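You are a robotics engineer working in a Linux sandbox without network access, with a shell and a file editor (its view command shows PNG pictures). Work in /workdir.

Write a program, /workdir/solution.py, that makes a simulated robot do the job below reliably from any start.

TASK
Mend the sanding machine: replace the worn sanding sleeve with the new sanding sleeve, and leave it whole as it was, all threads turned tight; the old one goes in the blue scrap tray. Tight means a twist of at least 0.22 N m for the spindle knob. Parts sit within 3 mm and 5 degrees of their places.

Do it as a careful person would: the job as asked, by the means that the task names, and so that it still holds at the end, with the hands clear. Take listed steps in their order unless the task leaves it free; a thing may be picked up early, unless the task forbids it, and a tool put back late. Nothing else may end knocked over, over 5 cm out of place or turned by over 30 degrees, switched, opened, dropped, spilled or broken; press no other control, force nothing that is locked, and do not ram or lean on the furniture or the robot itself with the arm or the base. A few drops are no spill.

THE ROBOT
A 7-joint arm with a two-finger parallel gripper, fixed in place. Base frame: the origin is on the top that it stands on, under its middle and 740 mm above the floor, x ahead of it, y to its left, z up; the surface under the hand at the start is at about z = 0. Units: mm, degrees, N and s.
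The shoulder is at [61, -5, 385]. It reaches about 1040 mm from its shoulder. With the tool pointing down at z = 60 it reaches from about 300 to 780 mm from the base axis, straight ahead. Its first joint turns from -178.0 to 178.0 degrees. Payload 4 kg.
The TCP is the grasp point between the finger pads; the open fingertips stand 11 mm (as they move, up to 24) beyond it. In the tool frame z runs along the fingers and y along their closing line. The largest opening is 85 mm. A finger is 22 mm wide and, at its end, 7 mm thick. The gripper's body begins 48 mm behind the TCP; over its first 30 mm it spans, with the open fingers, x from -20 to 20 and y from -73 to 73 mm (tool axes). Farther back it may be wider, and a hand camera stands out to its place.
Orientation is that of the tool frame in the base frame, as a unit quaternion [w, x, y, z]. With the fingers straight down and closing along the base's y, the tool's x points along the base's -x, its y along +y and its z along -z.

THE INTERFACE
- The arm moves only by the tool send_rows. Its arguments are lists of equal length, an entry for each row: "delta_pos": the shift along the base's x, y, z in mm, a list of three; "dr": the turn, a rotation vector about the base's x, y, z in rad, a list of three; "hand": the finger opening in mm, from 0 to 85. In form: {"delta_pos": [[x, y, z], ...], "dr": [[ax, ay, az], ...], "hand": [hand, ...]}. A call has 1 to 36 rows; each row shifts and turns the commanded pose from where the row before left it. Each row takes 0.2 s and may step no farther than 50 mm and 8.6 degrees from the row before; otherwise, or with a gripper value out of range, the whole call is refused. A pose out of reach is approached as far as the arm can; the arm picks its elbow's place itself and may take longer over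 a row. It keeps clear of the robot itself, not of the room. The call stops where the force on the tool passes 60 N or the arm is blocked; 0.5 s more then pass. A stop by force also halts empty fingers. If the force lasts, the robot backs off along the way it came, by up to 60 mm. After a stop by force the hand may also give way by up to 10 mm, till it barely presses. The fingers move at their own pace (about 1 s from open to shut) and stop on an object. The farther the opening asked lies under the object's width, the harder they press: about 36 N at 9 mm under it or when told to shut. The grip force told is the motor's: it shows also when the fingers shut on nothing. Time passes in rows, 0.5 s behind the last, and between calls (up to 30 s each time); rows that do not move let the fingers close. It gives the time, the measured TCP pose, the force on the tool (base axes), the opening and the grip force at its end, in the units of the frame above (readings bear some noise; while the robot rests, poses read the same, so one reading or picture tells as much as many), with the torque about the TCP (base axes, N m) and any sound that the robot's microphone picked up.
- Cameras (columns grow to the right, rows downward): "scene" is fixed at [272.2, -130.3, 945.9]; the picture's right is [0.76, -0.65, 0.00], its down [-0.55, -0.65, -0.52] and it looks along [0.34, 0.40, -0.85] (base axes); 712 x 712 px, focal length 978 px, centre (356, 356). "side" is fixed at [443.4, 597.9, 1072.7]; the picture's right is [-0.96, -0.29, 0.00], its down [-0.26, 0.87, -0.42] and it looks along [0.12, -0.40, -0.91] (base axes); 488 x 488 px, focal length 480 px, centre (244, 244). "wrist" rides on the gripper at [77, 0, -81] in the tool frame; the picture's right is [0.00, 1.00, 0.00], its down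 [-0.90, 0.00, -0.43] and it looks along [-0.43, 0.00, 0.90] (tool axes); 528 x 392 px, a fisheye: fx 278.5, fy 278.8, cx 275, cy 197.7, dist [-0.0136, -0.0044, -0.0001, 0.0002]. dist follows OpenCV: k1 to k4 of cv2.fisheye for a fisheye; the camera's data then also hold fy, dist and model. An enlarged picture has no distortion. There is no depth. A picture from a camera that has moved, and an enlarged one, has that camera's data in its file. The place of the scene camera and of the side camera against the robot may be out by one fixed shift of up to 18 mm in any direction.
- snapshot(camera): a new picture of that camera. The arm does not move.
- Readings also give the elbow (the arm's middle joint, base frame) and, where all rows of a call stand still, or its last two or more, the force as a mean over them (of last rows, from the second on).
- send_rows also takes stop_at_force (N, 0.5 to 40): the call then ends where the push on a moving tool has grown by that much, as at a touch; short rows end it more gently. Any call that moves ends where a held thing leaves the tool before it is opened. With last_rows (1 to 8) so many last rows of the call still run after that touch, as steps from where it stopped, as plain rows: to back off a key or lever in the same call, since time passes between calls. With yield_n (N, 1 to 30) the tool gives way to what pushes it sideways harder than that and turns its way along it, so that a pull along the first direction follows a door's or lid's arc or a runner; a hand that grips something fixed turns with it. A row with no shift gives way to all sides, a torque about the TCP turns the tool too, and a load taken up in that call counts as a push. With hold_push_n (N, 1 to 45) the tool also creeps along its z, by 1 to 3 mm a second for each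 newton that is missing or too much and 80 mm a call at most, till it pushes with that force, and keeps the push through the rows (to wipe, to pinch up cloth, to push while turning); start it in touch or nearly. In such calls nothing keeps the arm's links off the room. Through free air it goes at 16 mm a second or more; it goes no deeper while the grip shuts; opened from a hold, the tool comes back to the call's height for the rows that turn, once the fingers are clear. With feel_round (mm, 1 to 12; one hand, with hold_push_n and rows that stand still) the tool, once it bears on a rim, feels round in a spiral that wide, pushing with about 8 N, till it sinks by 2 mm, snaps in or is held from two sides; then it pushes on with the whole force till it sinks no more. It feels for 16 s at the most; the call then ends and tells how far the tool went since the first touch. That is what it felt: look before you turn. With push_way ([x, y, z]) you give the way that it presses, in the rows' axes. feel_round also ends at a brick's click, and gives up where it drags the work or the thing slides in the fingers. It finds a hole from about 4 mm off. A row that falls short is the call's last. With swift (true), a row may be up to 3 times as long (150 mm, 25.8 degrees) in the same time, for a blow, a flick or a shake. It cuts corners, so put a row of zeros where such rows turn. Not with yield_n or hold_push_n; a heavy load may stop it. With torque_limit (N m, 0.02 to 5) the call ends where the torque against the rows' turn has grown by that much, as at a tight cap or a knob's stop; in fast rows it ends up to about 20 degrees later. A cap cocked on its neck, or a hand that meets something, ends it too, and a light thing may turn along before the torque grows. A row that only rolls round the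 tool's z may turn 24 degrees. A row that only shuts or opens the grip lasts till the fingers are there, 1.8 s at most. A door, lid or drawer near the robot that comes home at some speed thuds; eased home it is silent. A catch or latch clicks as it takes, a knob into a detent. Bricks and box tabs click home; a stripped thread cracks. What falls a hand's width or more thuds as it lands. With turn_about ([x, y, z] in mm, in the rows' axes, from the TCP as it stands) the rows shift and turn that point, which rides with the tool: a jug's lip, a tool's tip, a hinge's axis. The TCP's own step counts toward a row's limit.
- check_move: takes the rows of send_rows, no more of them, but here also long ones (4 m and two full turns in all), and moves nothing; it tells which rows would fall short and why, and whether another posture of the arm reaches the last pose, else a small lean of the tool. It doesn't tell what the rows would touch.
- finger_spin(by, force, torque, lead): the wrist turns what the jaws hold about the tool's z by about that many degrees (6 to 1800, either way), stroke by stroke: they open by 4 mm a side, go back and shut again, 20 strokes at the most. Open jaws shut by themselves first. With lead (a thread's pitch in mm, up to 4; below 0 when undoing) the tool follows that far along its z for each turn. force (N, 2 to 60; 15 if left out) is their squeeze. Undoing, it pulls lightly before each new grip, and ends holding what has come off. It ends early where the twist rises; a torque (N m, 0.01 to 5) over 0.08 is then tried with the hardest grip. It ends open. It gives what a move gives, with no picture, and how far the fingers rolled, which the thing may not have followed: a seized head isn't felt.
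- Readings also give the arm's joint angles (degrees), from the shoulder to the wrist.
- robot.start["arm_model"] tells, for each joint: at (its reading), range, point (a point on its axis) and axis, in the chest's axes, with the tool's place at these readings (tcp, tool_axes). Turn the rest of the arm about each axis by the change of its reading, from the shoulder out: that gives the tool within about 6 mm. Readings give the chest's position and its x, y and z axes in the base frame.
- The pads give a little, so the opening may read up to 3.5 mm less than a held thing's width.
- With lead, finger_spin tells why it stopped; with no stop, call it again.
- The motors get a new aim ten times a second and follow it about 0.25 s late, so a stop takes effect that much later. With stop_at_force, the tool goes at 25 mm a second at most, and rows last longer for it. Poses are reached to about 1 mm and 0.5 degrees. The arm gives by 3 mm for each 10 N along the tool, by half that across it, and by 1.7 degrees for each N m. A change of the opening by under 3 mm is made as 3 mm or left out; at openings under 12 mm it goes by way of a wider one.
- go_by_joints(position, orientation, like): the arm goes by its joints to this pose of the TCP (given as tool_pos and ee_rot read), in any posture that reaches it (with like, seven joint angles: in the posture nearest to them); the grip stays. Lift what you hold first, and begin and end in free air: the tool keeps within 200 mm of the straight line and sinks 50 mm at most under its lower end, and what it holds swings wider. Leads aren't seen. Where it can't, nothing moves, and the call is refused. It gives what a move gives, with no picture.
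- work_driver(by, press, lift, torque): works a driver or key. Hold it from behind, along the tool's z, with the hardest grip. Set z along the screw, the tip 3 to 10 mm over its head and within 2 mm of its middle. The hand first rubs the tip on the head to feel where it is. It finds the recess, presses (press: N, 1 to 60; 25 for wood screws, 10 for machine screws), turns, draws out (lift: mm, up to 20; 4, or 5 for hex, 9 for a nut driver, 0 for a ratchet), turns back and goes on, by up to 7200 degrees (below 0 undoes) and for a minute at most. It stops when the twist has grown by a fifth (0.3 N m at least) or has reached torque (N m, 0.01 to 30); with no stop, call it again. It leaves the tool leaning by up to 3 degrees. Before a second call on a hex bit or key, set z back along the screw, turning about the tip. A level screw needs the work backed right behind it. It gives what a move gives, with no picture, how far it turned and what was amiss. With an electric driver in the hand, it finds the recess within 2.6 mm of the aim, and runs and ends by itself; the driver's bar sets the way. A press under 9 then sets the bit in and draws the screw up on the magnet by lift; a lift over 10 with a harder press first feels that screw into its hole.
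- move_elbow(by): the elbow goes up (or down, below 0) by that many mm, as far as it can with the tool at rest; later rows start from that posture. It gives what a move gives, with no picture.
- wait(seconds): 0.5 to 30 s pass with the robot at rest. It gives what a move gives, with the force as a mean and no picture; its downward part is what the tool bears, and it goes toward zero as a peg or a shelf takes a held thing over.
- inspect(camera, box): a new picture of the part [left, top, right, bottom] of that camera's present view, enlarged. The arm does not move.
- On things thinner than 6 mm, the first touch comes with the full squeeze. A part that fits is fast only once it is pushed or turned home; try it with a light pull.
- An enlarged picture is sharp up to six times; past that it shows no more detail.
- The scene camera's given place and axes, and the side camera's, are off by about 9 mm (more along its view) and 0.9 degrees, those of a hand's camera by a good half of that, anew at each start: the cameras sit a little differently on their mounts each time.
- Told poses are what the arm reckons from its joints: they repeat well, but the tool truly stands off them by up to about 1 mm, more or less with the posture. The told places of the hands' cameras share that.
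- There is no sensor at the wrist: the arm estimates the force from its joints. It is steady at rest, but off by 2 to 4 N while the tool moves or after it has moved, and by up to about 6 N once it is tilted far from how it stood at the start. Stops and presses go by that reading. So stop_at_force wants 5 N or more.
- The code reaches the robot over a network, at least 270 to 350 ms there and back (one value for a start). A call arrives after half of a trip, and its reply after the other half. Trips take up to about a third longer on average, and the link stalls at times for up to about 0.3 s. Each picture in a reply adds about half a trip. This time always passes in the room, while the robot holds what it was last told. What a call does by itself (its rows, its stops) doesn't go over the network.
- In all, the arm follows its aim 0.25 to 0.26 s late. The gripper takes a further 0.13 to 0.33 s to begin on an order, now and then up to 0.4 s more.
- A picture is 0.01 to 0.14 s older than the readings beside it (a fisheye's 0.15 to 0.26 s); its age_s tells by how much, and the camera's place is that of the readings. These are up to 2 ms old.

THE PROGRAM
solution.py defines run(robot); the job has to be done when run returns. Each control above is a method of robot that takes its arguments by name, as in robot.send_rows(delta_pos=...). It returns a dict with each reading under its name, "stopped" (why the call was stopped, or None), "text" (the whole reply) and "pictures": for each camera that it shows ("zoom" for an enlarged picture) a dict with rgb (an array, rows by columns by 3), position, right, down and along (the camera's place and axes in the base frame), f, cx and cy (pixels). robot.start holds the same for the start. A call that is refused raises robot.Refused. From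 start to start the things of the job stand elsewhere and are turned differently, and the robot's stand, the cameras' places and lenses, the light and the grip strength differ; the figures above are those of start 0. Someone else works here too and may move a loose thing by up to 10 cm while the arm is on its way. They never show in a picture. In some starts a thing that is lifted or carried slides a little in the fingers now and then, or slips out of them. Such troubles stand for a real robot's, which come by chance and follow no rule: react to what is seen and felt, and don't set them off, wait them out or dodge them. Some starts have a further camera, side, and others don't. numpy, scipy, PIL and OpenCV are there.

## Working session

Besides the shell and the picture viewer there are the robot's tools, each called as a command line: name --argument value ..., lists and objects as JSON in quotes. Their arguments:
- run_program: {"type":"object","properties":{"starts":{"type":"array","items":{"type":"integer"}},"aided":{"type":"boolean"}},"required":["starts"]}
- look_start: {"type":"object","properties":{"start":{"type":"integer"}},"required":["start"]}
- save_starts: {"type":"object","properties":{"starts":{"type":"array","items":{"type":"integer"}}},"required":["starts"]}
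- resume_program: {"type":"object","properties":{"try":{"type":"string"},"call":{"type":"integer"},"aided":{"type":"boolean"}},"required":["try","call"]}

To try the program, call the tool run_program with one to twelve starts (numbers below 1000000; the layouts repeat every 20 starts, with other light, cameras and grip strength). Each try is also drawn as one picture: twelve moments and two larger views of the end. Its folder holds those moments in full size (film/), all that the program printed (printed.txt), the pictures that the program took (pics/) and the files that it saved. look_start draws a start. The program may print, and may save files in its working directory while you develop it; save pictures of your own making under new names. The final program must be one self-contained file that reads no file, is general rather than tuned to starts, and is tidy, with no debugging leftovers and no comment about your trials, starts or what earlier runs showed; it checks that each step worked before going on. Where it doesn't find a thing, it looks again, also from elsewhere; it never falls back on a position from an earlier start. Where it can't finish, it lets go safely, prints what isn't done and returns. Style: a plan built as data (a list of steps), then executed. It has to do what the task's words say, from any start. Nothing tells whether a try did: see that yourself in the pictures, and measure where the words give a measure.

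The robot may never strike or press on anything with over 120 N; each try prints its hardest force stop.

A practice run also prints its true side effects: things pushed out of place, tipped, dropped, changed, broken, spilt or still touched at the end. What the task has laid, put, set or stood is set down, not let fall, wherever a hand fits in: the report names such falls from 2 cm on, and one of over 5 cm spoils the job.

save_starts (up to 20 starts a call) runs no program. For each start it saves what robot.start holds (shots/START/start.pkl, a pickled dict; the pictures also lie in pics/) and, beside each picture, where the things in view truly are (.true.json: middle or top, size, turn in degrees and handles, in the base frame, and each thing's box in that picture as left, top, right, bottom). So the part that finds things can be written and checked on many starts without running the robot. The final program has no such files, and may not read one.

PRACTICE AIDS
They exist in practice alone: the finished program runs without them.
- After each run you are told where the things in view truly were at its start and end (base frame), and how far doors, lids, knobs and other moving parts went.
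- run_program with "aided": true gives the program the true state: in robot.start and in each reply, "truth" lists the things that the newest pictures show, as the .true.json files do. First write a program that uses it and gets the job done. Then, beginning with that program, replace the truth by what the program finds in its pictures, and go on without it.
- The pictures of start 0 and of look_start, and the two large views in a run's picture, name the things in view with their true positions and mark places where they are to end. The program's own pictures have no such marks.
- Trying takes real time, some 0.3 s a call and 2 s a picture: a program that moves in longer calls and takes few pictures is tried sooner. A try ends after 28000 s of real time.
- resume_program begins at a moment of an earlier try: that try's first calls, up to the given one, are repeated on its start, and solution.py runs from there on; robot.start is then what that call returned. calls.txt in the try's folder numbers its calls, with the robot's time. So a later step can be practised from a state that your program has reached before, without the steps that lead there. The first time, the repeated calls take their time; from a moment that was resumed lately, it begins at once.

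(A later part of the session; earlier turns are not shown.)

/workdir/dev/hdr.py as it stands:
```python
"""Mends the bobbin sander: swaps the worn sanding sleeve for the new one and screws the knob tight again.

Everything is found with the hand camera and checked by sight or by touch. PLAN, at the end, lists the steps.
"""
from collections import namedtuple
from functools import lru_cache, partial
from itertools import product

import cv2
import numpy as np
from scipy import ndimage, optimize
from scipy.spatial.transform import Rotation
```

```bash
cd /workdir && cat src/c_shapes.py src/c_tloose.py
```

```text
def outside_hull(view, pixels, points):
    """How far the pixels lie outside the outline of a convex body with these corner points, in mm."""
    middle = points.mean(0) - view.frame.pos
    look = unit(middle)
    across = np.array(square_to(look)).T
    flat = [(d @ across) / (d @ look)[:, None] for d in (view.rays(pixels), points - view.frame.pos)]
    corners = flat[1][cv2.convexHull(flat[1].astype(np.float32), returnPoints=False)[:, 0]]
    normals = unit((np.roll(corners, -1, 0) - corners) @ [[0, -1], [1, 0]])
    blur = (1.4 if view.fisheye else 0.8) / view.focal[0]
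    return ((flat[0] @ normals.T - (corners * normals).sum(1)).max(1) + blur) * np.linalg.norm(middle)


def fit_outline(view, pixels, body, start, scales, prior=None):
    """Fits body(x), a convex body, to an outline that may be partly hidden.

    Gives x and the share of the outline that it explains."""
    pixels = pixels[view.shows(pixels, 3)]
    pixels = pixels[::max(1, len(pixels) // 200)]
    x = start = np.array(start, float)
    if len(pixels) < 12:
        return x, 0.0
    for scale in scales:
        def residuals(x):
            off = outside_hull(view, pixels, body(x)) / scale
            soft = np.where(off > 0, np.sqrt(2 * np.sqrt(1 + off ** 2) - 2), -np.sqrt(np.log1p(off ** 2) + 1e-12))
            return soft if prior is None else np.concatenate([soft, (x - start) / prior])
        x = optimize.least_squares(residuals, x, max_nfev=30).x
    return x, float(np.mean(np.abs(outside_hull(view, pixels, body(x))) < 2 * scales[-1]))


def tray_corners(middle, turn):
    round_off = 10.0
    u, v = (np.array(TRAY_HALF) - round_off)[:, None] * [towards(turn), towards(turn + 90)]
    return np.vstack([circle(at_height(middle + i * u + j * v, z), round_off, count=12)
                      for i in (-1, 1) for j in (-1, 1) for z in (0, TRAY_RIM)])


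def blue_outlines(view):
    blue = (tint(view, "blue") > 0.13).astype(np.uint8)
    return blobs(cv2.morphologyEx(blue, cv2.MORPH_OPEN, np.ones((3, 3))), 60)


def find_tray(view):
    """The blue tray's middle and turn, or None."""
    outlines = blue_outlines(view)
    if not outlines:
        return None
    first = view.on_level(outlines[0], TRAY_RIM).mean(0)
    outline = np.vstack([o for o in outlines if level_gap(view.on_level(o, TRAY_RIM).mean(0), first) < 150])
    middle, size, turn = cv2.minAreaRect(view.on_level(outline, TRAY_RIM)[:, :2].astype(np.float32))
    if max(size) < 110 or min(size) < 60 or max(size) > 260:
        return None
    x, share = max((fit_outline(view, outline, lambda x: tray_corners(at_height(x, 0), x[2]),
                                [*middle, turn + quarter], (5, 2)) for quarter in (0, 90)), key=lambda f: f[1])
    return (at_height(x, 0), x[2]) if share > 0.35 else None


def tray_stays(view, tray):
    """Whether the blue in this view still lies within the tray's outline."""
    outlines = blue_outlines(view)
    return bool(outlines) and np.percentile(outside_hull(view, outlines[0], tray_corners(*tray)), 95) < 12


class Edges:
    """Rates how plainly a picture shows edges along given curves."""

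    def __init__(self, view, near, blur):
        blur = max(0.7, blur * view.pixels_per_mm(near))
        image, level = (cv2.GaussianBlur(view.rgb, (0, 0), k * blur) for k in (1, 5))
        self.view = view
        self.slopes = [cv2.Sobel(image, cv2.CV_32F, *order) * blur / (3 * level + 60) for order in ((1, 0), (0, 1))]

    def rate(self, points, tangents):
        """The evidence, up to 1, for each curve. The last axis but one runs along the curves."""
        pixels = self.view.project(points)
        way = unit(self.view.project(points + 0.1 * tangents) - pixels).reshape(-1, points.shape[-2], 2)
        where = pixels.reshape(way.shape).astype(np.float32)
        gx, gy = (np.concatenate([cv2.remap(slope, where[i:i + 30000], None, cv2.INTER_LINEAR)
                                  for i in range(0, len(where), 30000)]) for slope in self.slopes)
        across = np.linalg.norm(gx * way[..., 1:] - gy * way[..., :1], axis=-1)
        along = np.linalg.norm(gx * way[..., :1] + gy * way[..., 1:], axis=-1)
        excess = across - 1.5 * along
        return np.maximum(excess / (np.abs(excess) + 0.12), -0.2).mean(-1).reshape(points.shape[:-2])


def rim_points(rims):
    """Points and tangents on rims (radius, height, first and last azimuth, lobe), in the part's own frame."""
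    def curve(shift):
        pieces = []
        for radius, height, first, last, lobe in rims:
            t = np.radians(np.linspace(first, last, 24, endpoint=False) + (last - first) / 48) + shift
            r = radius + lobe * np.cos(6 * t)
            pieces.append(np.column_stack([r * np.cos(t), r * np.sin(t), np.full(len(t), height)]))
        return np.vstack(pieces)
    return curve(0), unit(curve(1e-3) - curve(0))


def knob_turn(view, top):
    """The azimuth of one of the six lobes of a level knob whose star has its upper face there."""
    points, tangents = rim_points([(KNOB_MEAN_RADIUS, -0.3, first, first + 120, KNOB_LOBE) for first in (0, 120, 240)])
    turns = np.array([about_vertical(-turn).as_matrix() for turn in range(60)])
    scores = Edges(view, top, 0.6).rate(top + points @ turns, tangents @ turns)
    return float(ndimage.gaussian_filter1d(scores, 2, mode="wrap").argmax())


def wall_points(radius, eye, heights):
    """Points and tangents on the two lines along which an upright tube's outline runs, seen from `eye`."""
    spread = np.degrees(np.arccos(min(radius / np.hypot(*eye[:2]), 1)))
    points = np.array([radius * towards(azimuth(eye) + side * spread) + h * UP for side in (-1, 1) for h in heights])
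    return points, np.tile(UP, (len(points), 1))


def fit_held(view, part, tool, in_hand):
    """Finds a held part by its edges, near the place `in_hand` in the tool's frame: its place there and the evidence."""
    side = unit(np.cross(in_hand.axis, [1, 0, 0]))
    own = np.column_stack([np.cross(side, in_hand.axis), side, in_hand.axis])
    points, tangents = rim_points(part.rims)
    if part.height == SLEEVE_LENGTH:
        eye = (tool.into(view.frame.pos) - in_hand.foot) @ own
        walls = wall_points(SLEEVE_RADIUS - 0.5, eye, np.linspace(3, 45, 24))
        points, tangents = np.vstack([points, walls[0]]), np.vstack([tangents, walls[1]])
    pivot = part.height * UP
    start = in_hand.foot + own @ pivot
    ray = unit(start - tool.into(view.frame.pos))
    basis = np.array([np.cross([0, 1, 0], ray), [0, 1, 0], ray])

    def poses(x):
        turn = Rotation.from_rotvec(np.column_stack([x[:, 4], x[:, 3], 0 * x[:, 3]]), degrees=True).as_matrix() @ own
        return start + x[:, :3] @ basis - turn @ pivot, turn

    def rate(edges, x):
        feet, turn = poses(x)
        turn = np.swapaxes(tool.rot.as_matrix() @ turn, 1, 2)
        doubt = 2e-4 * np.abs(x).sum(1) + 0.012 * np.minimum(np.abs(x[:, 2]), 2.5)
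        return edges.rate(tool.out(feet)[:, None] + points @ turn, tangents @ turn) - doubt

    grid = np.array(np.meshgrid(np.arange(-12, 12.1, 0.75), (-0.8, 0, 0.8), np.arange(-12, 12.1, 4),
                                np.arange(-20, 20.1, 4), 0)).reshape(5, -1).T
    coarse, fine = (Edges(view, tool.out(start), blur) for blur in (0.5, 0.15))
    steps = np.vstack([np.zeros(5), np.diag([0.3, 0.3, 1.5, 1.5, 0.7])])
    fits = []
    for x in grid[np.argsort(-rate(coarse, grid))[:4]]:
        for edges in (coarse, fine):
            best = optimize.minimize(lambda x: -rate(edges, x[None])[0], x, method="Nelder-Mead",
                                     options={"initial_simplex": x + steps, "xatol": 0.03, "fatol": 1e-3})
            x = best.x
        fits.append(best)
    best = min(fits, key=lambda fit: fit.fun)
    feet, turn = poses(best.x[None])
    return Place(feet[0], turn[0][:, 2]), float(-best.fun)




# ------------------------------------------------------------- loose parts
# Each finder takes a view, a point on a floor and a radius round that point. It lists (score, place).

def cylinder(radius, low, high, middle=(0, 0, 0), count=16):
    return np.vstack([circle(np.add(middle, z * UP), radius, count=count) for z in (low, high)])


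def tube(middle, axis):
    return np.vstack([circle(middle + end * SLEEVE_LENGTH / 2 * axis, SLEEVE_RADIUS, axis, 48) for end in (-1, 1)])


KNOB_PIECES = [cylinder(10, 0, 8), cylinder(17.1, 8, 22)] + [
    np.vstack([cylinder(7, 8, 22, end * 13.5 * towards(lobe), 12) for end in (-1, 1)]) for lobe in (30, 90, 150)]
KNOB_RESTS = [(tilt, turn) for tilt, last in ((0, 60), (48, 360), (90, 360), (180, 60)) for turn in range(0, last, 10)]


def from_above(view, centre, half):
    """The view redrawn as if its camera looked straight down, with one pixel to the mm at the centre's height."""
    pixels = view.project(level_grid(centre, half, 1.0))
    rgb = view.sample(pixels, cv2.GaussianBlur(view.rgb, (0, 0), max(0.3, 0.4 * view.pixels_per_mm(centre))))
    rgb[~view.shows(pixels)] = np.median(view.rgb, axis=(0, 1))
    offset = view.frame.pos - centre
    return View({"rgb": rgb, "position": view.frame.pos, "right": [0, 1, 0], "down": [1, 0, 0], "along": -UP,
                 "f": offset[2], "cx": half + 0.5 + offset[1], "cy": half + 0.5 + offset[0]})


def peaks(image, spacing, least, most):
    """The highest local maxima, as rows of indices."""
    found = np.argwhere((image == ndimage.maximum_filter(image, spacing)) & (image > least))
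    return found[np.argsort(-image[tuple(found.T)])[:most]]


def seeds(chart, dark, centre, within):
    """Spots on the floor under the dark patches that have about the knob's size."""
    patches = cv2.GaussianBlur(dark, (0, 0), 9) - cv2.GaussianBlur(dark, (0, 0), 36)
    spots = [at_height(chart.on_level(pixel[::-1], centre[2] + 18), centre[2]) for pixel in peaks(patches, 18, 0.15, 16)]
    return [spot for spot in spots if level_gap(spot, centre) < within + 10]


def match_knob(chart, solid, brass, spot):
    """Slides the knob's silhouette and insert over the chart near a spot, in each way that it can rest.

    Gives the best score and place."""
    half, slide = 45, 12
    corner = np.round(chart.project(spot + KNOB.height / 2 * UP)).astype(int) - half
    solid, brass = (cv2.getRectSubPix(image, (2 * (half + slide) + 1,) * 2, (corner + half).astype(float).tolist())
                    for image in (solid, brass))

    def matched(image, frame, pieces, margin):
        mask = np.zeros((2 * half + 1,) * 2, np.float32)
        for piece in pieces:
            pixels = np.round(8 * (chart.project(frame.out(piece)) - corner)).astype(np.int32)
            cv2.fillConvexPoly(mask, cv2.convexHull(pixels), 1.0, shift=3)
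        band = cv2.dilate(mask, cv2.getStructuringElement(cv2.MORPH_ELLIPSE, (2 * margin + 1,) * 2)) - mask
        return cv2.matchTemplate(image, mask / max(mask.sum(), 1) - band / max(band.sum(), 1), cv2.TM_CCORR)

    fits = []
    for tilt, turn in KNOB_RESTS:
        rot = about_vertical(turn) * Rotation.from_euler("y", tilt, degrees=True)
        lowest = rot.apply(np.vstack(KNOB_PIECES))[:, 2].min()
        frame = Frame(spot - at_height(rot.apply(KNOB.height / 2 * UP), lowest), rot)
        scores = matched(solid, frame, KNOB_PIECES, 5)
        facing = rot.apply(UP) @ unit(chart.frame.pos - spot)
        if abs(facing) > 0.25:
            face = KNOB.height * (facing > 0)
            scores = scores + 0.5 * matched(brass, frame, [cylinder(INSERT_RADIUS, face, face)], 3)
        best = np.unravel_index(scores.argmax(), scores.shape)
        fits.append((float(scores[best]), Place(frame.pos + [*np.subtract(best, slide), 0], rot.apply(UP))))
    return max(fits, key=lambda fit: fit[0])


def ring_evidence(edges, feet, rings):
    """How plainly each of the rings (radius, height) shows over each of the feet."""
    curves = [rim_points([(radius, height, -180, 180, 0)]) for radius, height in rings]
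    return np.stack([edges.rate(feet[..., None, :] + points, tangents) for points, tangents in curves], -1)


def find_upright_knobs(view, centre, within):
    return [(1.0, Place(at_height(top, centre[2]), UP, knob_turn(view, top)))
            for top, _ in find_inserts(view, centre[2] + INSERT_HEIGHT) if level_gap(top, centre) < within]


def level_knob(view, spot):
    """The place of a knob that lies flat near this spot, or None. Its hub shows if it is upside down."""
    near = level_grid(spot, 6, 0.3).reshape(-1, 3)
    hub = ring_evidence(Edges(view, spot, 0.2), near, OVERTURNED_KNOB_RINGS).min(-1)
    if hub.max() > 0.45:
        under = near[hub.argmax()]
        return Place(under + KNOB.height * UP, -UP, knob_turn(view, under + 14 * UP))
    return next((place for _, place in find_upright_knobs(view, spot, 6)), None)


def find_knobs(view, centre, within):
    chart = from_above(view, centre + 12 * UP, int(within) + 50)
    level = shade(chart, 0.5)
    around = ndimage.percentile_filter(level[::8, ::8], 70, size=11)
    dark = np.clip((cv2.resize(around, level.shape) - level - 0.25) / 0.45, 0, 1)
    brass = np.clip((tint(chart, "brass") - 0.06) / 0.08, 0, 1)
    found = []
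    for spot in seeds(chart, dark, centre, within):
        score, place = match_knob(chart, np.maximum(dark, brass), brass, spot)
        if score > 0.6 and abs(place.axis[2]) > 0.99:
            place = level_knob(view, at_height(place.foot, centre[2]))
        if score > 0.6 and place is not None:
            found.append((score, place))
    return found


def tube_evidence(edges, place):
    """How plainly a sleeve's outline and the near halves of its ends show at this place."""
    offset = edges.view.frame.pos - place.foot
    side = unit(np.cross(place.axis, offset))
    own = np.array([np.cross(side, place.axis), side, place.axis])
    walls = wall_points(SLEEVE_RADIUS - 0.3, own @ offset, np.linspace(3, SLEEVE_LENGTH - 3, 24))
    ends = rim_points([(SLEEVE_RADIUS - 0.5, height, -70, 70, 0) for height in (0, SLEEVE_LENGTH)])
    points, tangents = (np.vstack(pair) @ own for pair in zip(walls, ends))
    return float(edges.rate(place.foot + points[None], tangents)[0])


def banded_patches(chart, turn):
    """How much each pixel looks like the middle of a worn sleeve that lies this way: dark bands between two walls."""
    slope = np.stack(np.gradient(shade(chart, 1.2)), -1)
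    patch = level_grid([0, 0, 0], 50, 1.0)
    along, across = (patch @ towards(turn + quarter) for quarter in (0, 90))
    rise, fall = (np.abs(slope @ towards(turn + quarter)[:2]) for quarter in (0, 90))

    def mean(excess, middle, half_width):
        window = (np.abs(along) < 35) & (np.abs(across - middle) < half_width)
        return cv2.filter2D(np.clip(excess / 0.02, -0.5, 1), -1, window / window.sum())

    bands = rise - 1.5 * fall
    beyond = np.maximum(*(mean(bands, side * 31, 5) for side in (-1, 1)))
    walls = np.minimum(*(mean(fall - 1.5 * rise, side * SLEEVE_RADIUS, 1.5) for side in (-1, 1)))
    return mean(bands, 0, 17) - np.maximum(beyond, 0) + 0.5 * walls


def find_worn_sleeves(view, centre, within):
    axle = centre + SLEEVE_RADIUS * UP
    chart = from_above(view, axle, int(within) + 50)
    turns = np.arange(0, 180, 6)
    scores = np.array([banded_patches(chart, turn) for turn in turns])
    edges = [Edges(view, centre, blur) for blur in (1.5, 0.7)]

    def lying(x):
        return Place(at_height(x, axle[2]) - SLEEVE_LENGTH / 2 * towards(x[2]), towards(x[2]))

    found = []
    for i, j in peaks(scores.max(0), 40, 0.2, 4):
        start, turn = chart.on_level(np.array([j, i]), axle[2]), turns[scores[:, i, j].argmax()]
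        x = max((at_height(start + shift * towards(turn), turn) for shift in range(-16, 17, 2)),
                key=lambda x: tube_evidence(edges[0], lying(x)))
        for level in edges:
            x = optimize.minimize(lambda x: -tube_evidence(level, lying(x)), x, method="Nelder-Mead", options={
                "initial_simplex": x + 2 * np.eye(4, 3), "xatol": 0.2, "fatol": 0.01}).x
        found.append((float(scores[:, i, j].max()) + tube_evidence(edges[1], lying(x)), lying(x)))
    return [fit for fit in found if fit[0] > 0.85]


def find_new_sleeves(view, centre, within):
    red = cv2.morphologyEx((tint(view, "red") > 0.11).astype(np.uint8), cv2.MORPH_CLOSE, np.ones((3, 3)))
    found = []
    for outline in blobs(red, 40)[:6]:
        flat = view.on_level(outline, centre[2] + SLEEVE_RADIUS)[:, :2]
        start = (flat.min(0) + flat.max(0)) / 2
        if level_gap(start, centre) > within + 40:
            continue
        scales = (3, max(0.35, 0.7 / view.pixels_per_mm(at_height(start, centre[2]))))
        z = centre[2] + SLEEVE_LENGTH / 2
        x, share = fit_outline(view, outline, lambda x: tube(at_height(x, z), UP), start, scales)
        fits = [(share, Place(at_height(x, centre[2]), UP))]
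        if share < 0.85:
            z = centre[2] + SLEEVE_RADIUS
            turn = azimuth(np.linalg.svd(flat - flat.mean(0), full_matrices=False)[2][0])
            x, share = fit_outline(view, outline, lambda x: tube(at_height(x, z), towards(x[2])), [*start, turn], scales)
            fits.append((share - 0.05, Place(at_height(x, z) - SLEEVE_LENGTH / 2 * towards(x[2]), towards(x[2]))))
        found.append(max(fits, key=lambda fit: fit[0]))
    return [fit for fit in found if fit[0] > 0.5]


def find_washers(view, centre, within):
    coarse, fine = (Edges(view, centre, blur) for blur in (0.8, 0.2))
    grid = level_grid(centre, within, 1.5)
    found = []
    for axis, rings in ((UP, WASHER.rings), (-UP, OVERTURNED_WASHER_RINGS)):
        for i, j in peaks(ring_evidence(coarse, grid, rings[:2]).mean(-1), 15, 0.3, 5):
            near = level_grid(grid[i, j], 1.4, 0.2).reshape(-1, 3)
            foot = near[ring_evidence(fine, near, rings).mean(-1).argmax()]
            evidence = ring_evidence(fine, foot[None], rings)[0]
            if evidence.min() > 0.25 and all(level_gap(foot, place.foot) > 10 for _, place in found):
                found.append((float(evidence.mean()), Place(foot + WASHER.height * (axis[2] < 0) * UP, axis)))
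    return [fit for fit in found if fit[0] > 0.45]


def height_on_spindle(view, spindle, rings, low, high):
    """The foot's height at which these rings show best round the spindle's axis, and their evidence."""
    side = unit(np.cross(UP, view.frame.pos - spindle))
    feet = np.array([at_height(spindle + off * side, z) for z in np.arange(low, high, 0.25) for off in (-0.6, 0, 0.6)])
    evidence = ring_evidence(Edges(view, feet[0], 0.3), feet, rings).mean(-1)
    return float(feet[evidence.argmax(), 2]), float(evidence.max())


def tray_cover(view, tray):
    """The share of the tray's floor that something hides."""
    floor = level_grid([0, 0, 0], 1, 0.05).reshape(-1, 3) * [TRAY_HALF[0] - 8, TRAY_HALF[1] - 8, 0]
    pixels = view.project(at_height(tray[0], TRAY_FLOOR) + about_vertical(tray[1]).apply(floor))
    return float(np.mean(view.sample(pixels, tint(view, "blue")) < 0.06))


FINDERS = {KNOB: find_knobs, WASHER: find_washers, NEW: find_new_sleeves, WORN: find_worn_sleeves}
```

```bash
cd /workdir && cat dev/lg.sh dev/logger.py dev/xslip.py dev/lib.py; ls runs | tail -30
```

```text
#!/bin/bash
# usage: lg.sh run_dir from_regex [nlines]
sed -n "/$2/,\$p" /workdir/runs/$1/log.txt | grep -v -E "^      d " | sed -E 's/stopped in row ([0-9]+): the (.{6}).*/STOP\1 \2/; s/ q7 [-0-9.]+//; s/ send / /; s/\.0([],])/\1/g; s/, /,/g; s/^([0-9]+ [^< ]+<[^< ]+<[^< ]+)<[^ ]*/\1/' | cut -c1-190 | head -${3:-60}


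# ---- dev logger (not part of the final program)
import pickle, traceback, sys, time
_run = run
height_on_spindle0, tray_cover0 = height_on_spindle, tray_cover
class _Spy:
    def __init__(s, r):
        s.tool = tool_frame(r.start); s.fits = []; s.looks = []
        s.r, s.start, s.Refused, s.f, s.n, s.seen = r, r.start, r.Refused, open('log.txt', 'w'), 0, {}
    def say(s, *a):
        s.f.write(' '.join(map(str, a)) + '\n'); s.f.flush()
    def __getattr__(s, name):
        def call(**kw):
            who = '<'.join(f.name for f in traceback.extract_stack()[::-1][1:7] if f.name not in ('follow', 'run', '_wrapped', 'call', '<module>', 'shift', 'main', 'attempt', '<genexpr>', '_run_code'))
            o = getattr(s.r, name)(**kw); s.n += 1
            line = f'{s.n} {name[:4]} {who[:60]}'
            if 'tool_pos' in o and name != 'inspect':
                t = tool_frame(o)
                line += f" t{o['time_s']} {o['tool_pos']} sw{swing_of(t):.0f} l{lean_of(t):.0f} F{o['ft_force']} M{o['moment'][2]} o{o['opening']} g{o['grasp_force']} q7 {o['joint angles'][6]}"
                line += ' '.join([''] + [l[:200] for l in o['text'].split('\n') if not l.startswith(('chest', 'elbow', 'joints allow', 'ee_rot', 'tool_pos', 'ft_force', 'joint angles', 'grasp_force', 'opening', 'time_s', 'moment', 'mean force'))])
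            s.say(line)
            if 'tool_pos' in o: s.tool = tool_frame(o)
            s.truth = o.get('truth')
            if True:
                for t in o.get('truth') or []:
                    v = (t.get('centre') or t.get('top'), t.get('tilt'))
                    if s.seen.get(t['name']) != v and 'rail' not in t['name']:
                        s.seen[t['name']] = v; s.say('      T', t['name'], v[0], *([t.get('size')] if 'leaflet' in t['name'] else []), 'yaw', t['yaw'], 'tilt', v[1], *(['rel', np.round(rel, 1).tolist()] if np.linalg.norm(rel := s.tool.into(v[0])) < 45 else []))
            return o
        return call
def _spy_on(spy, owner, name):
    f = owner[name] if isinstance(owner, dict) else getattr(owner, name)
    def short(x):
        if isinstance(x, np.ndarray): return np.round(x, 2).tolist() if x.size <= 4 else f'[{len(x)}]'
        if isinstance(x, Frame): return [short(x.pos), short(x.rot.as_rotvec(degrees=True))]
        if isinstance(x, Part): return x.name
        if isinstance(x, (tuple, list)): return [short(y) for y in x]
        if isinstance(x, float): return round(float(x), 2)
        return x
    def _wrapped(*a, **k):
        r = f(*a, **k)
        if name == 'find_tray' and r: spy.say('    = cover', round(tray_cover0(a[0], r), 3))
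        if name == 'height_on_spindle':
            v = a[0]; spy.say('    = all', [(q.name[:4], short(height_on_spindle0(v, a[1], q.rings, (176 if q == KNOB else q.seat) - 3, q.mouth + 3))) for q in (KNOB, WASHER, NEW)], 'drum', short(height_on_spindle0(v, a[1], ((18.3, 0),), 161, 167)))
        if name in ('fit_held', 'height_on_spindle'):
            v = a[0]; fr = lambda F: (F.pos, F.rot.as_rotvec())
            spy.looks.append(dict(rgb=v.rgb.astype(np.uint8), frame=fr(v.frame), focal=v.focal, middle=v.middle, truth=spy.truth, n=spy.n, spindle=a[1])) if name != 'fit_held' else None
            pickle.dump(spy.looks, open('looks.pkl', 'wb'))
        if name == 'fit_held':
            v = a[0]; fr = lambda F: (F.pos, F.rot.as_rotvec())
            spy.fits.append(dict(rgb=v.rgb.astype(np.uint8), frame=fr(v.frame), focal=v.focal, middle=v.middle, tool=fr(a[2]), rims=a[1].rims, guess=tuple(a[3]), truth=spy.truth, n=spy.n, grounded=any(f.name == 'pick_up' for f in traceback.extract_stack())))
            pickle.dump(spy.fits, open('fits.pkl', 'wb'))
        spy.say('    =', name, short(r), *(['hand', short(a[0].in_hand)] if name == 'measure_hold' else []))
        return r
    if isinstance(owner, dict): owner[name] = _wrapped
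    else: setattr(owner, name, _wrapped)
def run(robot):
    spy = _Spy(robot)
    g = globals()
    for n in SPY_FUNCS:
        if n in g: _spy_on(spy, g, n)
        elif hasattr(Job, n): _spy_on(spy, Job, n)
        elif hasattr(Arm, n): _spy_on(spy, Arm, n)
    _f = Arm.follow
    def _wrapped(self, *a, **k):
        try: return _f(self, *a, **k)
        finally:
            t = tool_frame(self.reading)
            spy.say('      d', np.round(t.pos - self.aim.pos, 1).tolist(), np.round((t.rot * self.aim.rot.inv()).as_rotvec(degrees=True), 1).tolist())
    Arm.follow = _wrapped
    import builtins
    def _p(*a):
        builtins.print(*a); spy.say('!!', *a)
        e = sys.exc_info()[1]
        if e is not None and not isinstance(e, Setback): spy.say(traceback.format_exc())
    g['print'] = _p
    _run(spy)
SPY_FUNCS = 'calibrate fit_held find_tray spot confirm measure_hold line_up lower snug height_on_spindle tray_cover pick_up_fallen'.split()


# ---- dev only: lets parts go on purpose while they are carried, to practise the recovery
_run2 = run
def run(robot):
    seed = int(abs(robot.start['pictures']['scene']['position'][0]) * 1000); rng = np.random.default_rng(seed)
    names = [f'{p.name}:{w}' for p in (KNOB, WASHER) for w in ('off', 'on')] + ['worn sleeve:off', 'new sleeve:on']
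    todo = {n: rng.uniform(5, 420 if 'sleeve' in n else 200) for n in rng.choice(names, XCOUNT, replace=False)} if XPARTS is None else {n: rng.uniform(*XRANGE) for n in XPARTS}
    jobs = []; init = Job.__init__
    def __init__(s, r): init(s, r); jobs.append(s)
    Job.__init__ = __init__
    move = Arm.move
    def _wrapped(self, goal, opening=None, step=45.0):
        job = jobs[0]; st = [f.name for f in traceback.extract_stack()]
        key = job.held and f"{job.held.name}:{'on' if 'mount' in st else 'off'}"
        if key in todo and self.grips and opening is None:
            poses = self.path(goal, step); lens = np.cumsum([np.linalg.norm(b.pos - a.pos) for a, b in zip([self.aim] + poses, poses)])
            if lens[-1] > todo[key]:
                k = int(np.searchsorted(lens, todo.pop(key))); w = self.opening; asked = self.asked
                try: self.follow(poses[:k + 1], [asked if i < k - 1 else w + 12 for i in range(k + 1)])
                except Setback: pass
                self.grip(w + 12); self.asked = w + 12
                print('XSLIP', key, np.round(self.tool.pos - job.bench.spindle).tolist())
                raise Setback('x')
            todo[key] -= lens[-1]
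        return move(self, goal, opening, step)
    Arm.move = _wrapped
    _run2(robot)
XPARTS, XCOUNT, XRANGE = None, 3, None
import glob, pickle, json, time, os
for f in ['dev/hdr.py','src/_const.py']+sorted(glob.glob('/workdir/src/[a-z]_*.py')):
    exec(compile(open(os.path.join('/workdir',f)).read(), f, 'exec'))
np.set_printoptions(precision=2, suppress=True, linewidth=170)
def T(tr, name):
    return next((t for t in tr if name in t['name']), None)
def loadpic(path):
    d=json.load(open(path.replace('.png','.json'))); d['rgb']=cv2.imread(path)[...,::-1].copy(); return d
def trueS(t):
    k=np.array(t['centre'][:2]); y=np.radians(round(t['yaw']/45)*45)
    M=np.array([[np.cos(y),np.sin(y)],[-np.sin(y),np.cos(y)]])
    return np.append(M.T@(np.round(M@k/10)*10),0)
def overlay(v, box=None, lines=(), dots=(), size=400):
    im=np.clip(v.rgb,0,255).astype(np.uint8)
    if box is None: box=(0,0,im.shape[1],im.shape[0])
    x0,y0,x1,y1=[int(b) for b in box]; x0=max(x0,0); y0=max(y0,0)
    im=im[y0:y1,x0:x1]; s=size/max(im.shape[:2]); im=cv2.resize(im,None,fx=s,fy=s,interpolation=cv2.INTER_CUBIC)
    f=lambda p:(((np.asarray(p)-[x0,y0]+.5)*s-.5)*8).astype(np.int32)
    for l in lines: cv2.polylines(im,[f(l)],True,(0,255,0),1,cv2.LINE_AA,3)
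    for dd in dots:
        for p in f(dd): cv2.circle(im,tuple(int(a) for a in p),6,(255,255,0),-1,cv2.LINE_AA,3)
    out=np.zeros((size,size,3),np.uint8); out[:im.shape[0],:im.shape[1]]=im[:size,:size]; return out
def sheet(ims, path='/tmp/a.png', cols=4):
    ims=list(ims); ims+= [np.zeros_like(ims[0])]*(-len(ims)%cols)
    cv2.imwrite(path,np.vstack([np.hstack(ims[i:i+cols]) for i in range(0,len(ims),cols)])[...,::-1])
def hullpx(v,pts): return cv2.convexHull(v.project(pts).astype(np.float32))[:,0]
def getfix(L):
    S=trueS(T(L['truth'],'knob')); sg=[]
    for p in L['pics']:
        if p[0]!='cal': continue
        v=View(p[1]); sg.append((v,find_throat(v,S,14)[1],find_inserts(v,KNOB_TOP,free_depth=True)[0][1]))
    return calibrate(sg,S)
def loadfits(pat):
    out=[]
    for f in sorted(glob.glob(f'/workdir/runs/{pat}/fits.pkl')):
        for d in pickle.load(open(f,'rb')):
            F=lambda a: Frame(a[0],Rotation.from_rotvec(a[1]))
            v=View.__new__(View); v.rgb=d['rgb'].astype(np.float32); v.frame=v.told=F(d['frame']); v.focal=d['focal']; v.middle=d['middle']; v.fisheye=False
            d['v']=v; d['tool']=F(d['tool']); d['run']=f.split('/')[-2]
            h=max(r[1] for r in d['rims']); d['part']='sleeve' if h>60 else 'knob' if h>15 else 'washer'
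            d['t']=T(d['truth'],{'sleeve':'new sanding','knob':'knob','washer':'washer'}[d['part']]); d['guess']=Place(*d['guess'][:2])
            out.append(d)
    return out
def loaddrops(pat='027_*'):
    out=[]
    for f in sorted(glob.glob(f'/workdir/runs/{pat}/drops.pkl')):
        d=pickle.load(open(f,'rb')); fix=Frame(d['fix'][0],Rotation.from_rotvec(d['fix'][1]))
        d['views']={tag:View(p,fix) for tag,p in d['pics']}; d['run']=f.split('/')[-2][-2:]; out.append(d)
    return out
def loadlooks(pat):
    out=[]
    for f in sorted(glob.glob(f'/workdir/runs/{pat}/looks.pkl')):
        for d in pickle.load(open(f,'rb')):
            v=View.__new__(View); v.rgb=d['rgb'].astype(np.float32); v.frame=v.told=Frame(d['frame'][0],Rotation.from_rotvec(d['frame'][1])); v.focal=d['focal']; v.middle=d['middle']; v.fisheye=False
            d['v']=v; d['run']=f.split('/')[-2].split('start')[1]; out.append(d)
    return out
027_start74
027_start75
027_start76
027_start77
027_start78
027_start79
027_start80
027_start81
027_start82
027_start83
028_start84
028_start85
029_start86
029_start87
029_start88
029_start89
029_start90
029_start91
029_start92
029_start93
029_start94
029_start95
029_start96
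029_start97
030_start101
030_start102
030_start103
030_start108
030_start110
030_start115
```

```bash
cd /workdir && for s in 101 103 108 110 115 102; do echo "== $s"; cut -c1-170 runs/030_start$s/printed.txt | head -14; done
```

```text
== 101
XSLIP clamping washer:off [23.0, -75.0, 203.0]
take off the clamping washer and put it aside: x
XSLIP new sleeve:on [8.0, -173.0, 107.0]
slide the new sleeve onto the drum: x
XSLIP spindle knob:on [-70.0, -22.0, 241.0]
set the knob on its thread: x
set the knob on its thread: the arm did not get to its pose (out of reach)
set the knob on its thread: the arm did not get to its pose (out of reach)
set the knob on its thread: the arm did not get to its pose (out of reach)
set the knob on its thread: the arm did not get to its pose (out of reach)
Not done: set the knob on its thread; screw the knob tight; draw the hand back
== 103
XSLIP clamping washer:off [37.0, -37.0, 242.0]
take off the clamping washer and put it aside: x
XSLIP worn sleeve:off [-0.0, 0.0, 185.0]
pull off the worn sleeve and put it in the scrap tray: x
put the clamping washer back: the clamping washer could not be picked up
put the clamping washer back: the clamping washer could not be picked up
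put the clamping washer back: the clamping washer could not be picked up
put the clamping washer back: the clamping washer could not be picked up
put the clamping washer back: the clamping washer could not be picked up
Not done: put the clamping washer back; set the knob on its thread; screw the knob tight; draw the hand back
== 108
XSLIP spindle knob:off [-0.0, -0.0, 243.0]
unscrew the spindle knob and put it aside: x
unscrew the spindle knob and put it aside: the part slipped out of the fingers
unscrew the spindle knob and put it aside: the part slipped out of the fingers
unscrew the spindle knob and put it aside: the arm did not get to its pose (out of reach)
Not done: unscrew the spindle knob and put it aside; take off the clamping washer and put it aside; pull off the worn sleeve and put it in the scrap tray; slide the new s
== 110
XSLIP spindle knob:off [-50.0, 58.0, 126.0]
unscrew the spindle knob and put it aside: x
XSLIP worn sleeve:off [151.0, 31.0, 277.0]
pull off the worn sleeve and put it in the scrap tray: x
pull off the worn sleeve and put it in the scrap tray: the worn sleeve is not in sight
pull off the worn sleeve and put it in the scrap tray: the worn sleeve is not in sight
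pull off the worn sleeve and put it in the scrap tray: the worn sleeve is not in sight
pull off the worn sleeve and put it in the scrap tray: the worn sleeve is not in sight
Not done: pull off the worn sleeve and put it in the scrap tray; slide the new sleeve onto the drum; put the clamping washer back; set the knob on its thread; screw the k
== 115
XSLIP worn sleeve:off [-115.0, 226.0, 279.0]
pull off the worn sleeve and put it in the scrap tray: x
XSLIP clamping washer:on [59.0, -35.0, 242.0]
put the clamping washer back: x
XSLIP spindle knob:on [-26.0, -26.0, 240.0]
set the knob on its thread: x
set the knob on its thread: the spindle knob is not in sight
set the knob on its thread: the spindle knob is not in sight
set the knob on its thread: the spindle knob is not in sight
set the knob on its thread: the spindle knob is not in sight
Not done: set the knob on its thread; screw the knob tight; draw the hand back
== 102
XSLIP clamping washer:off [-26.0, 2.0, 241.0]
take off the clamping washer and put it aside: x
XSLIP worn sleeve:off [126.0, -103.0, 279.0]
pull off the worn sleeve and put it in the scrap tray: x
XSLIP new sleeve:on [-13.0, 40.0, 278.0]
slide the new sleeve onto the drum: x
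Done.
```

```bash
cd /workdir && dev/lg.sh 030_start101 'XSLIP' 70
```

```text
!! XSLIP clamping washer:off [23,-75,203]
!! take off the clamping washer and put it aside: x
64 grip<recover t174.9 [352.9,285.9,203.2] sw38 l1 F[-0.1,-0.3,0.5] M-0.02 o57.1 g0.0
65 move<recover t176.1 [353.3,285.4,260.1] sw39 l1 F[-0.6,-0.2,0.3] M-0.03 o57.1 g0.0
66 move<travel<look_down_on t178.3 [305.3,334.4,330.4] sw0 l25 F[-1.5,0.1,-0.9] M-0.32 o85.1 g0.0
67 insp look<spot<search<locate<put_aside
    = spot [[0.75,[[352.43,284.34,84],[0,0,1],None]]]
68 move<travel<look_down_on t181.2 [245.1,227.9,289.4] sw0 l15 F[-1,-0.4,-0.5] M-0.24 o85.1 g0.0
69 insp look<spot<confirm<search
    = spot [[0.56,[[353.73,284.14,84],[0,0,1],None]]]
70 move<travel<look_down_on t183.3 [391.7,283.5,289.5] sw-0 l25 F[-1,-0.1,-0.1] M-0.23 o85.1 g0.1
71 insp look<spot<confirm<search
    = spot [[0.79,[[352.93,285.44,84],[0,0,1],None]]]
    = confirm [[352.93,285.44,84],[0,0,1],None]
72 move<travel<reach_round t185.4 [328.8,360.6,232.9] sw0 l25 F[-1.5,-0.3,-0.1] M-0.28 o64.4 g0.0
73 move<travel<reach_round t186.5 [330.5,360.5,198] sw0 l25 F[-1.5,-0.4,-0.3] M-0.21 o64.4 g0.1
74 feel<reach_round<grasp_mounted t189.3 [329.8,360,151.5] sw0 l25 F[-1,1.3,-1.1] M-0.13 o64.4 g0.0
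75 grip<close_on<grasp_mounted t191.6 [330.1,360.2,151.8] sw0 l25 F[-0.5,1.4,-1.1] M-0.14 o41.9 g25.8
76 move<take<scrap t195.4 [330,360.1,273.5] sw0 l25 F[0,0.9,-1.7] M-0.22 o41.9 g25.0
      T worn sanding sleeve [330,360,246] yaw -90.0 tilt 0 rel [-11.7,0,24.9]
77 move<travel<scrap t196.6 [330.3,360.2,279] sw0 l25 F[-2.2,-1,-1.6] M-0.17 o41.9 g25.2
      T worn sanding sleeve [330,360,251] yaw -90.0 tilt 0 rel [-12.2,-0.1,25.2]
78 move<travel<scrap t198.7 [296.1,628.5,278.3] sw-0 l25 F[-2.1,-0.5,-1.6] M-0.05 o41.9 g25.5
      T worn sanding sleeve [296,629,250] yaw -73.0 tilt 0 rel [-11.7,-0.4,25.8]
79 move<travel<scrap t200.1 [296.3,627.6,179.9] sw-0 l25 F[-1.3,-0.3,-0.9] M-0.3 o41.9 g24.9
      T worn sanding sleeve [296,628,152] yaw -73.0 tilt 0 rel [-11.7,-0.5,25.3]
80 snap look<scrap
      T worn sanding sleeve [296,627,152] yaw -73.0 tilt 0 rel [-12.5,-0.1,25]
81 move<scrap t202.4 [296.5,627.2,83.7] sw-0 l25 F[-1.5,-0.7,-1.1] M-0.36 o41.9 g24.6
      T worn sanding sleeve [296,627,56] yaw -73.0 tilt 0 rel [-12.1,-0.4,24.9]
82 feel<lower<scrap t205.3 [297.1,627.8,70] sw-0 l25 F[-0.9,-0.9,0.7] M-0.11 o41.9 g24.9 STOP10 force 
      T worn sanding sleeve [297,628,42] yaw -73.0 tilt 0 rel [-11.7,-0.2,25.4]
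83 feel<lower<scrap t207.1 [297.1,628,69.9] sw-0 l25 F[-0.9,-0.6,0.6] M-0.13 o41.9 g25.2 STOP4 force 
    = lower 0.1
84 grip<let_go<scrap t208.7 [297.1,628,69.9] sw-0 l25 F[-0.9,-0.6,-0.2] M-0.11 o64.0 g0.0
85 move<let_go<scrap t210.1 [296.5,627.1,140.7] sw-0 l25 F[-0.2,0.2,-0.5] M-0.21 o64.0 g0.1
86 move<travel<look_down_on t211.5 [296.6,627.2,232.9] sw-0 l25 F[-1,-1.1,-1.9] M-0.13 o64.0 g0.0
87 move<travel<look_down_on t212.9 [288.9,556.1,330.1] sw2 l25 F[-0.8,-0.1,-0.6] M-0.23 o84.8 g0.1
88 snap look<find_tray<find_scrapped<search<locate<scrap
    = cover 0.097
    = find_tray [[296.24,628.13,0],94.58]
89 insp look<find_scrapped<search<locate<scrap
    = tray_cover 0.1
90 move<travel<pick_up t216.8 [337.9,187.7,232.2] sw41 l0 F[-1.7,0.3,0] M-0.05 o64.0 g0.1
91 move<travel<pick_up t218.2 [337.8,187.3,130.5] sw41 l-0 F[-0.6,-0.9,0.2] M-0.11 o64.0 g0.1
92 insp look<spot<look_at<pick_up<take
    = spot [[1,[[337.52,187.98,0],[0,0,1],None]]]
93 move<travel<reach_round t219.7 [338,187.9,111.9] sw41 l-0 F[-1.2,0.2,0.3] M0.0 o64.0 g0.1
94 feel<reach_round<pick_up t222.5 [338,187.7,64.9] sw41 l-0 F[-0.9,-0.4,0.9] M-0.06 o64.0 g0.0
95 grip<close_on<pick_up t224.7 [337.9,187.8,64.9] sw41 l0 F[-1,-0.6,0.9] M-0.06 o42.2 g26.2
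96 travel<line_up t226.3 [337.8,187.8,107.2] sw41 l0 F[-1.2,-1.3,0.4] M-0.14 o54.5 g0.1
      T new sanding sleeve [340,189,38] yaw -87.0 tilt 0
97 grip<travel<line_up t227.3 [337.7,187.8,107.1] sw41 l0 F[-1.3,-1.3,0.4] M-0.12 o54.5 g0.0
!! XSLIP new sleeve:on [8,-173,107]
!! slide the new sleeve onto the drum: x
98 grip<recover t228.9 [337.7,187.8,107.2] sw41 l0 F[-1.2,-1.4,0.4] M-0.13 o74.2 g0.0
99 move<recover t230.1 [337.5,188.3,177.7] sw41 l0 F[-2,-1.7,-0.8] M-0.21 o74.2 g0.0
100 move<travel<look_down_on t231.3 [337.7,187.8,232.8] sw41 l0 F[-1.2,-1.1,-0.9] M-0.18 o74.2 g0.1
101 move<travel<look_down_on t233.6 [290.5,161.7,330.1] sw0 l14 F[-1.4,-0.2,-0.7] M-0.24 o85.1 g0.0
102 insp look<spot<search<locate<mount
    = spot [[1,[[339.75,189,0],[0,0,1],None]]]
103 move<travel<look_down_on t235.3 [211.1,144.4,289.7] sw0 l4 F[-1,-1.4,-0.4] M-0.02 o85.1 g0.0
104 insp look<spot<confirm<search
    = spot [[1,[[340.17,187.93,0],[0,0,1],None]]]
105 move<travel<look_down_on t237.9 [377.4,178.6,289.8] sw0 l25 F[-1.4,-0.1,-0.1] M-0.2 o85.1 g0.1
106 insp look<spot<confirm<search
    = spot [[1,[[339.37,189.9,0],[0,0,1],None]]]
    = confirm [[340.17,187.93,0],[0,0,1],None]
107 move<travel<pick_up t241.2 [341,188.4,233.4] sw41 l0 F[-0.6,-0.3,-0.1] M-0.12 o64.4 g0.0
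108 move<travel<pick_up t242.6 [340.3,188.1,131.2] sw41 l-0 F[-1.3,-0.4,0.4] M-0.02 o64.4 g0.0
```

```bash
cd /workdir && dev/lg.sh 030_start101 'XSLIP spindle' 34; echo ======; dev/lg.sh 030_start103 'XSLIP worn' 400 | grep -n -A16 -m1 'pick_up<take<mount.*' | head -5; grep -n -B14 -m1 'could not be picked' runs/030_start103/log.txt | grep -v '  d ' | cut -c1-200
```

```text
!! XSLIP spindle knob:on [-70,-22,241]
!! set the knob on its thread: x
157 grip<recover t316.8 [259.7,338.5,240.6] sw122 l0 F[-1.7,-1,0.6] M-0.06 o67.7 g0.1
158 move<recover t317.8 [260,338.3,260.7] sw122 l0 F[-0.5,-0.3,-1.1] M-0.23 o67.7 g0.0
159 move<travel<look_down_on t323.1 [305.6,334.2,329.7] sw0 l25 F[-2.4,-0.6,0.2] M-0.21 o85.1 g0.1
160 insp look<spot<search<locate<mount
    = spot []
161 move<travel<look_down_on t325.9 [102,366.6,329.8] sw-0 l21 F[-0.2,-1.2,-1.3] M-0.11 o85.1 g0.0
162 insp look<spot<search<locate<mount
    = spot []
163 move<travel<look_down_on t328.7 [154.9,170.7,329.5] sw-0 l0 F[-1.7,0.5,0.3] M-0.1 o85.1 g0.0
164 insp look<spot<search<locate<mount
    = spot []
165 move<travel<look_down_on t332.9 [249.6,537.6,330.3] sw0 l25 F[-1.4,-1.2,-1.2] M-0.3 o85.1 g0.1
166 insp look<spot<search<locate<mount
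    = spot []
167 move<travel<look_down_on t337.6 [354.7,136.6,330] sw-0 l21 F[-1.3,-1.1,-0.1] M-0.19 o85.1 g0.0
168 insp look<spot<search<locate<mount
    = spot [[0.77,[[334.27,88.99,8.54],[-0.48,-0.57,0.67],None]]]
169 move<travel<look_down_on t340.1 [222.7,73.3,290.2] sw-0 l0 F[-0.8,-1.1,-0.7] M-0.24 o85.1 g0.0
170 insp look<spot<confirm<search
    = spot [[0.7,[[329.37,89.79,8.54],[-0.25,-0.7,0.67],None]]]
171 move<travel<look_down_on t342.2 [344.1,80.4,290.1] sw-1 l18 F[-1.2,0.7,-1.1] M-0.19 o85.1 g0.1
172 insp look<spot<confirm<search
    = spot [[0.66,[[335.22,88.28,8.54],[-0.48,-0.57,0.67],None]]]
    = confirm [[329.37,89.79,8.54],[-0.25,-0.7,0.67],None]
173 move<travel<reach_round t345.6 [324.7,78.8,233.5] sw56 l0 F[-1,-1.5,0.1] M-0.08 o66.3 g0.1
174 move<travel<reach_round t347.0 [325.2,78.9,100.6] sw56 l-0 F[-2,-0.9,0.2] M-0.1 o66.3 g0.0
      T cabinet door leaflet [574,-300,133] [420,193,265] yaw -90.0 tilt 0
175 feel<reach_round<pick_up_fallen t350.8 [325.2,79,30.4] sw56 l0 F[-1.5,-1,-0.1] M-0.11 o66.3 g0.0
176 grip<close_on<pick_up_fallen t352.4 [325.5,79.1,30.4] sw56 l0 F[-1.4,-0.5,0.4] M-0.15 o40.3 g27.9
177 move<pick_up_fallen t354.8 [325.6,79,99.3] sw56 l0 F[-1,-1.4,1.1] M-0.14 o40.3 g28.0
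      T spindle knob [324,75,80] yaw -131.0 tilt 180 rel [-4.3,-0.1,19.3]
    = pick_up_fallen -48.0
======
431-185 insp look<spot<confirm<search
432-    = spot [[0.63, [[360.22, 524.79, 84.0], [0.0, 0.0, 1.0], None]]]
433-186 send move<travel<look_down_on t404.3 [391.6, 543.4, 290.4] sw-0 l25 F[0.2, -1.2, 0.4] M0.08 o85.2 g0.1 q7 -22.1
435-187 insp look<spot<confirm<search
436-    = spot [[0.79, [[360.32, 524.99, 84.0], [0.0, 0.0, 1.0], None]]]
437-    = confirm [[360.32, 524.99, 84.0], [0.0, 0.0, 1.0], None]
438-188 send move<travel<pick_up t408.8 [358.5, 525.5, 232.8] sw84 l-0 F[0.7, 1.0, 1.1] M-0.11 o46.3 g0.2 q7 59.3
440-189 send move<travel<pick_up t410.9 [360.6, 524.1, 151.1] sw84 l-0 F[1.0, 0.6, -1.1] M0.1 o46.3 g0.0 q7 57.0
442-190 insp look<spot<look_at<pick_up<take
443-    = spot []
444:!! put the clamping washer back: the clamping washer could not be picked up
```

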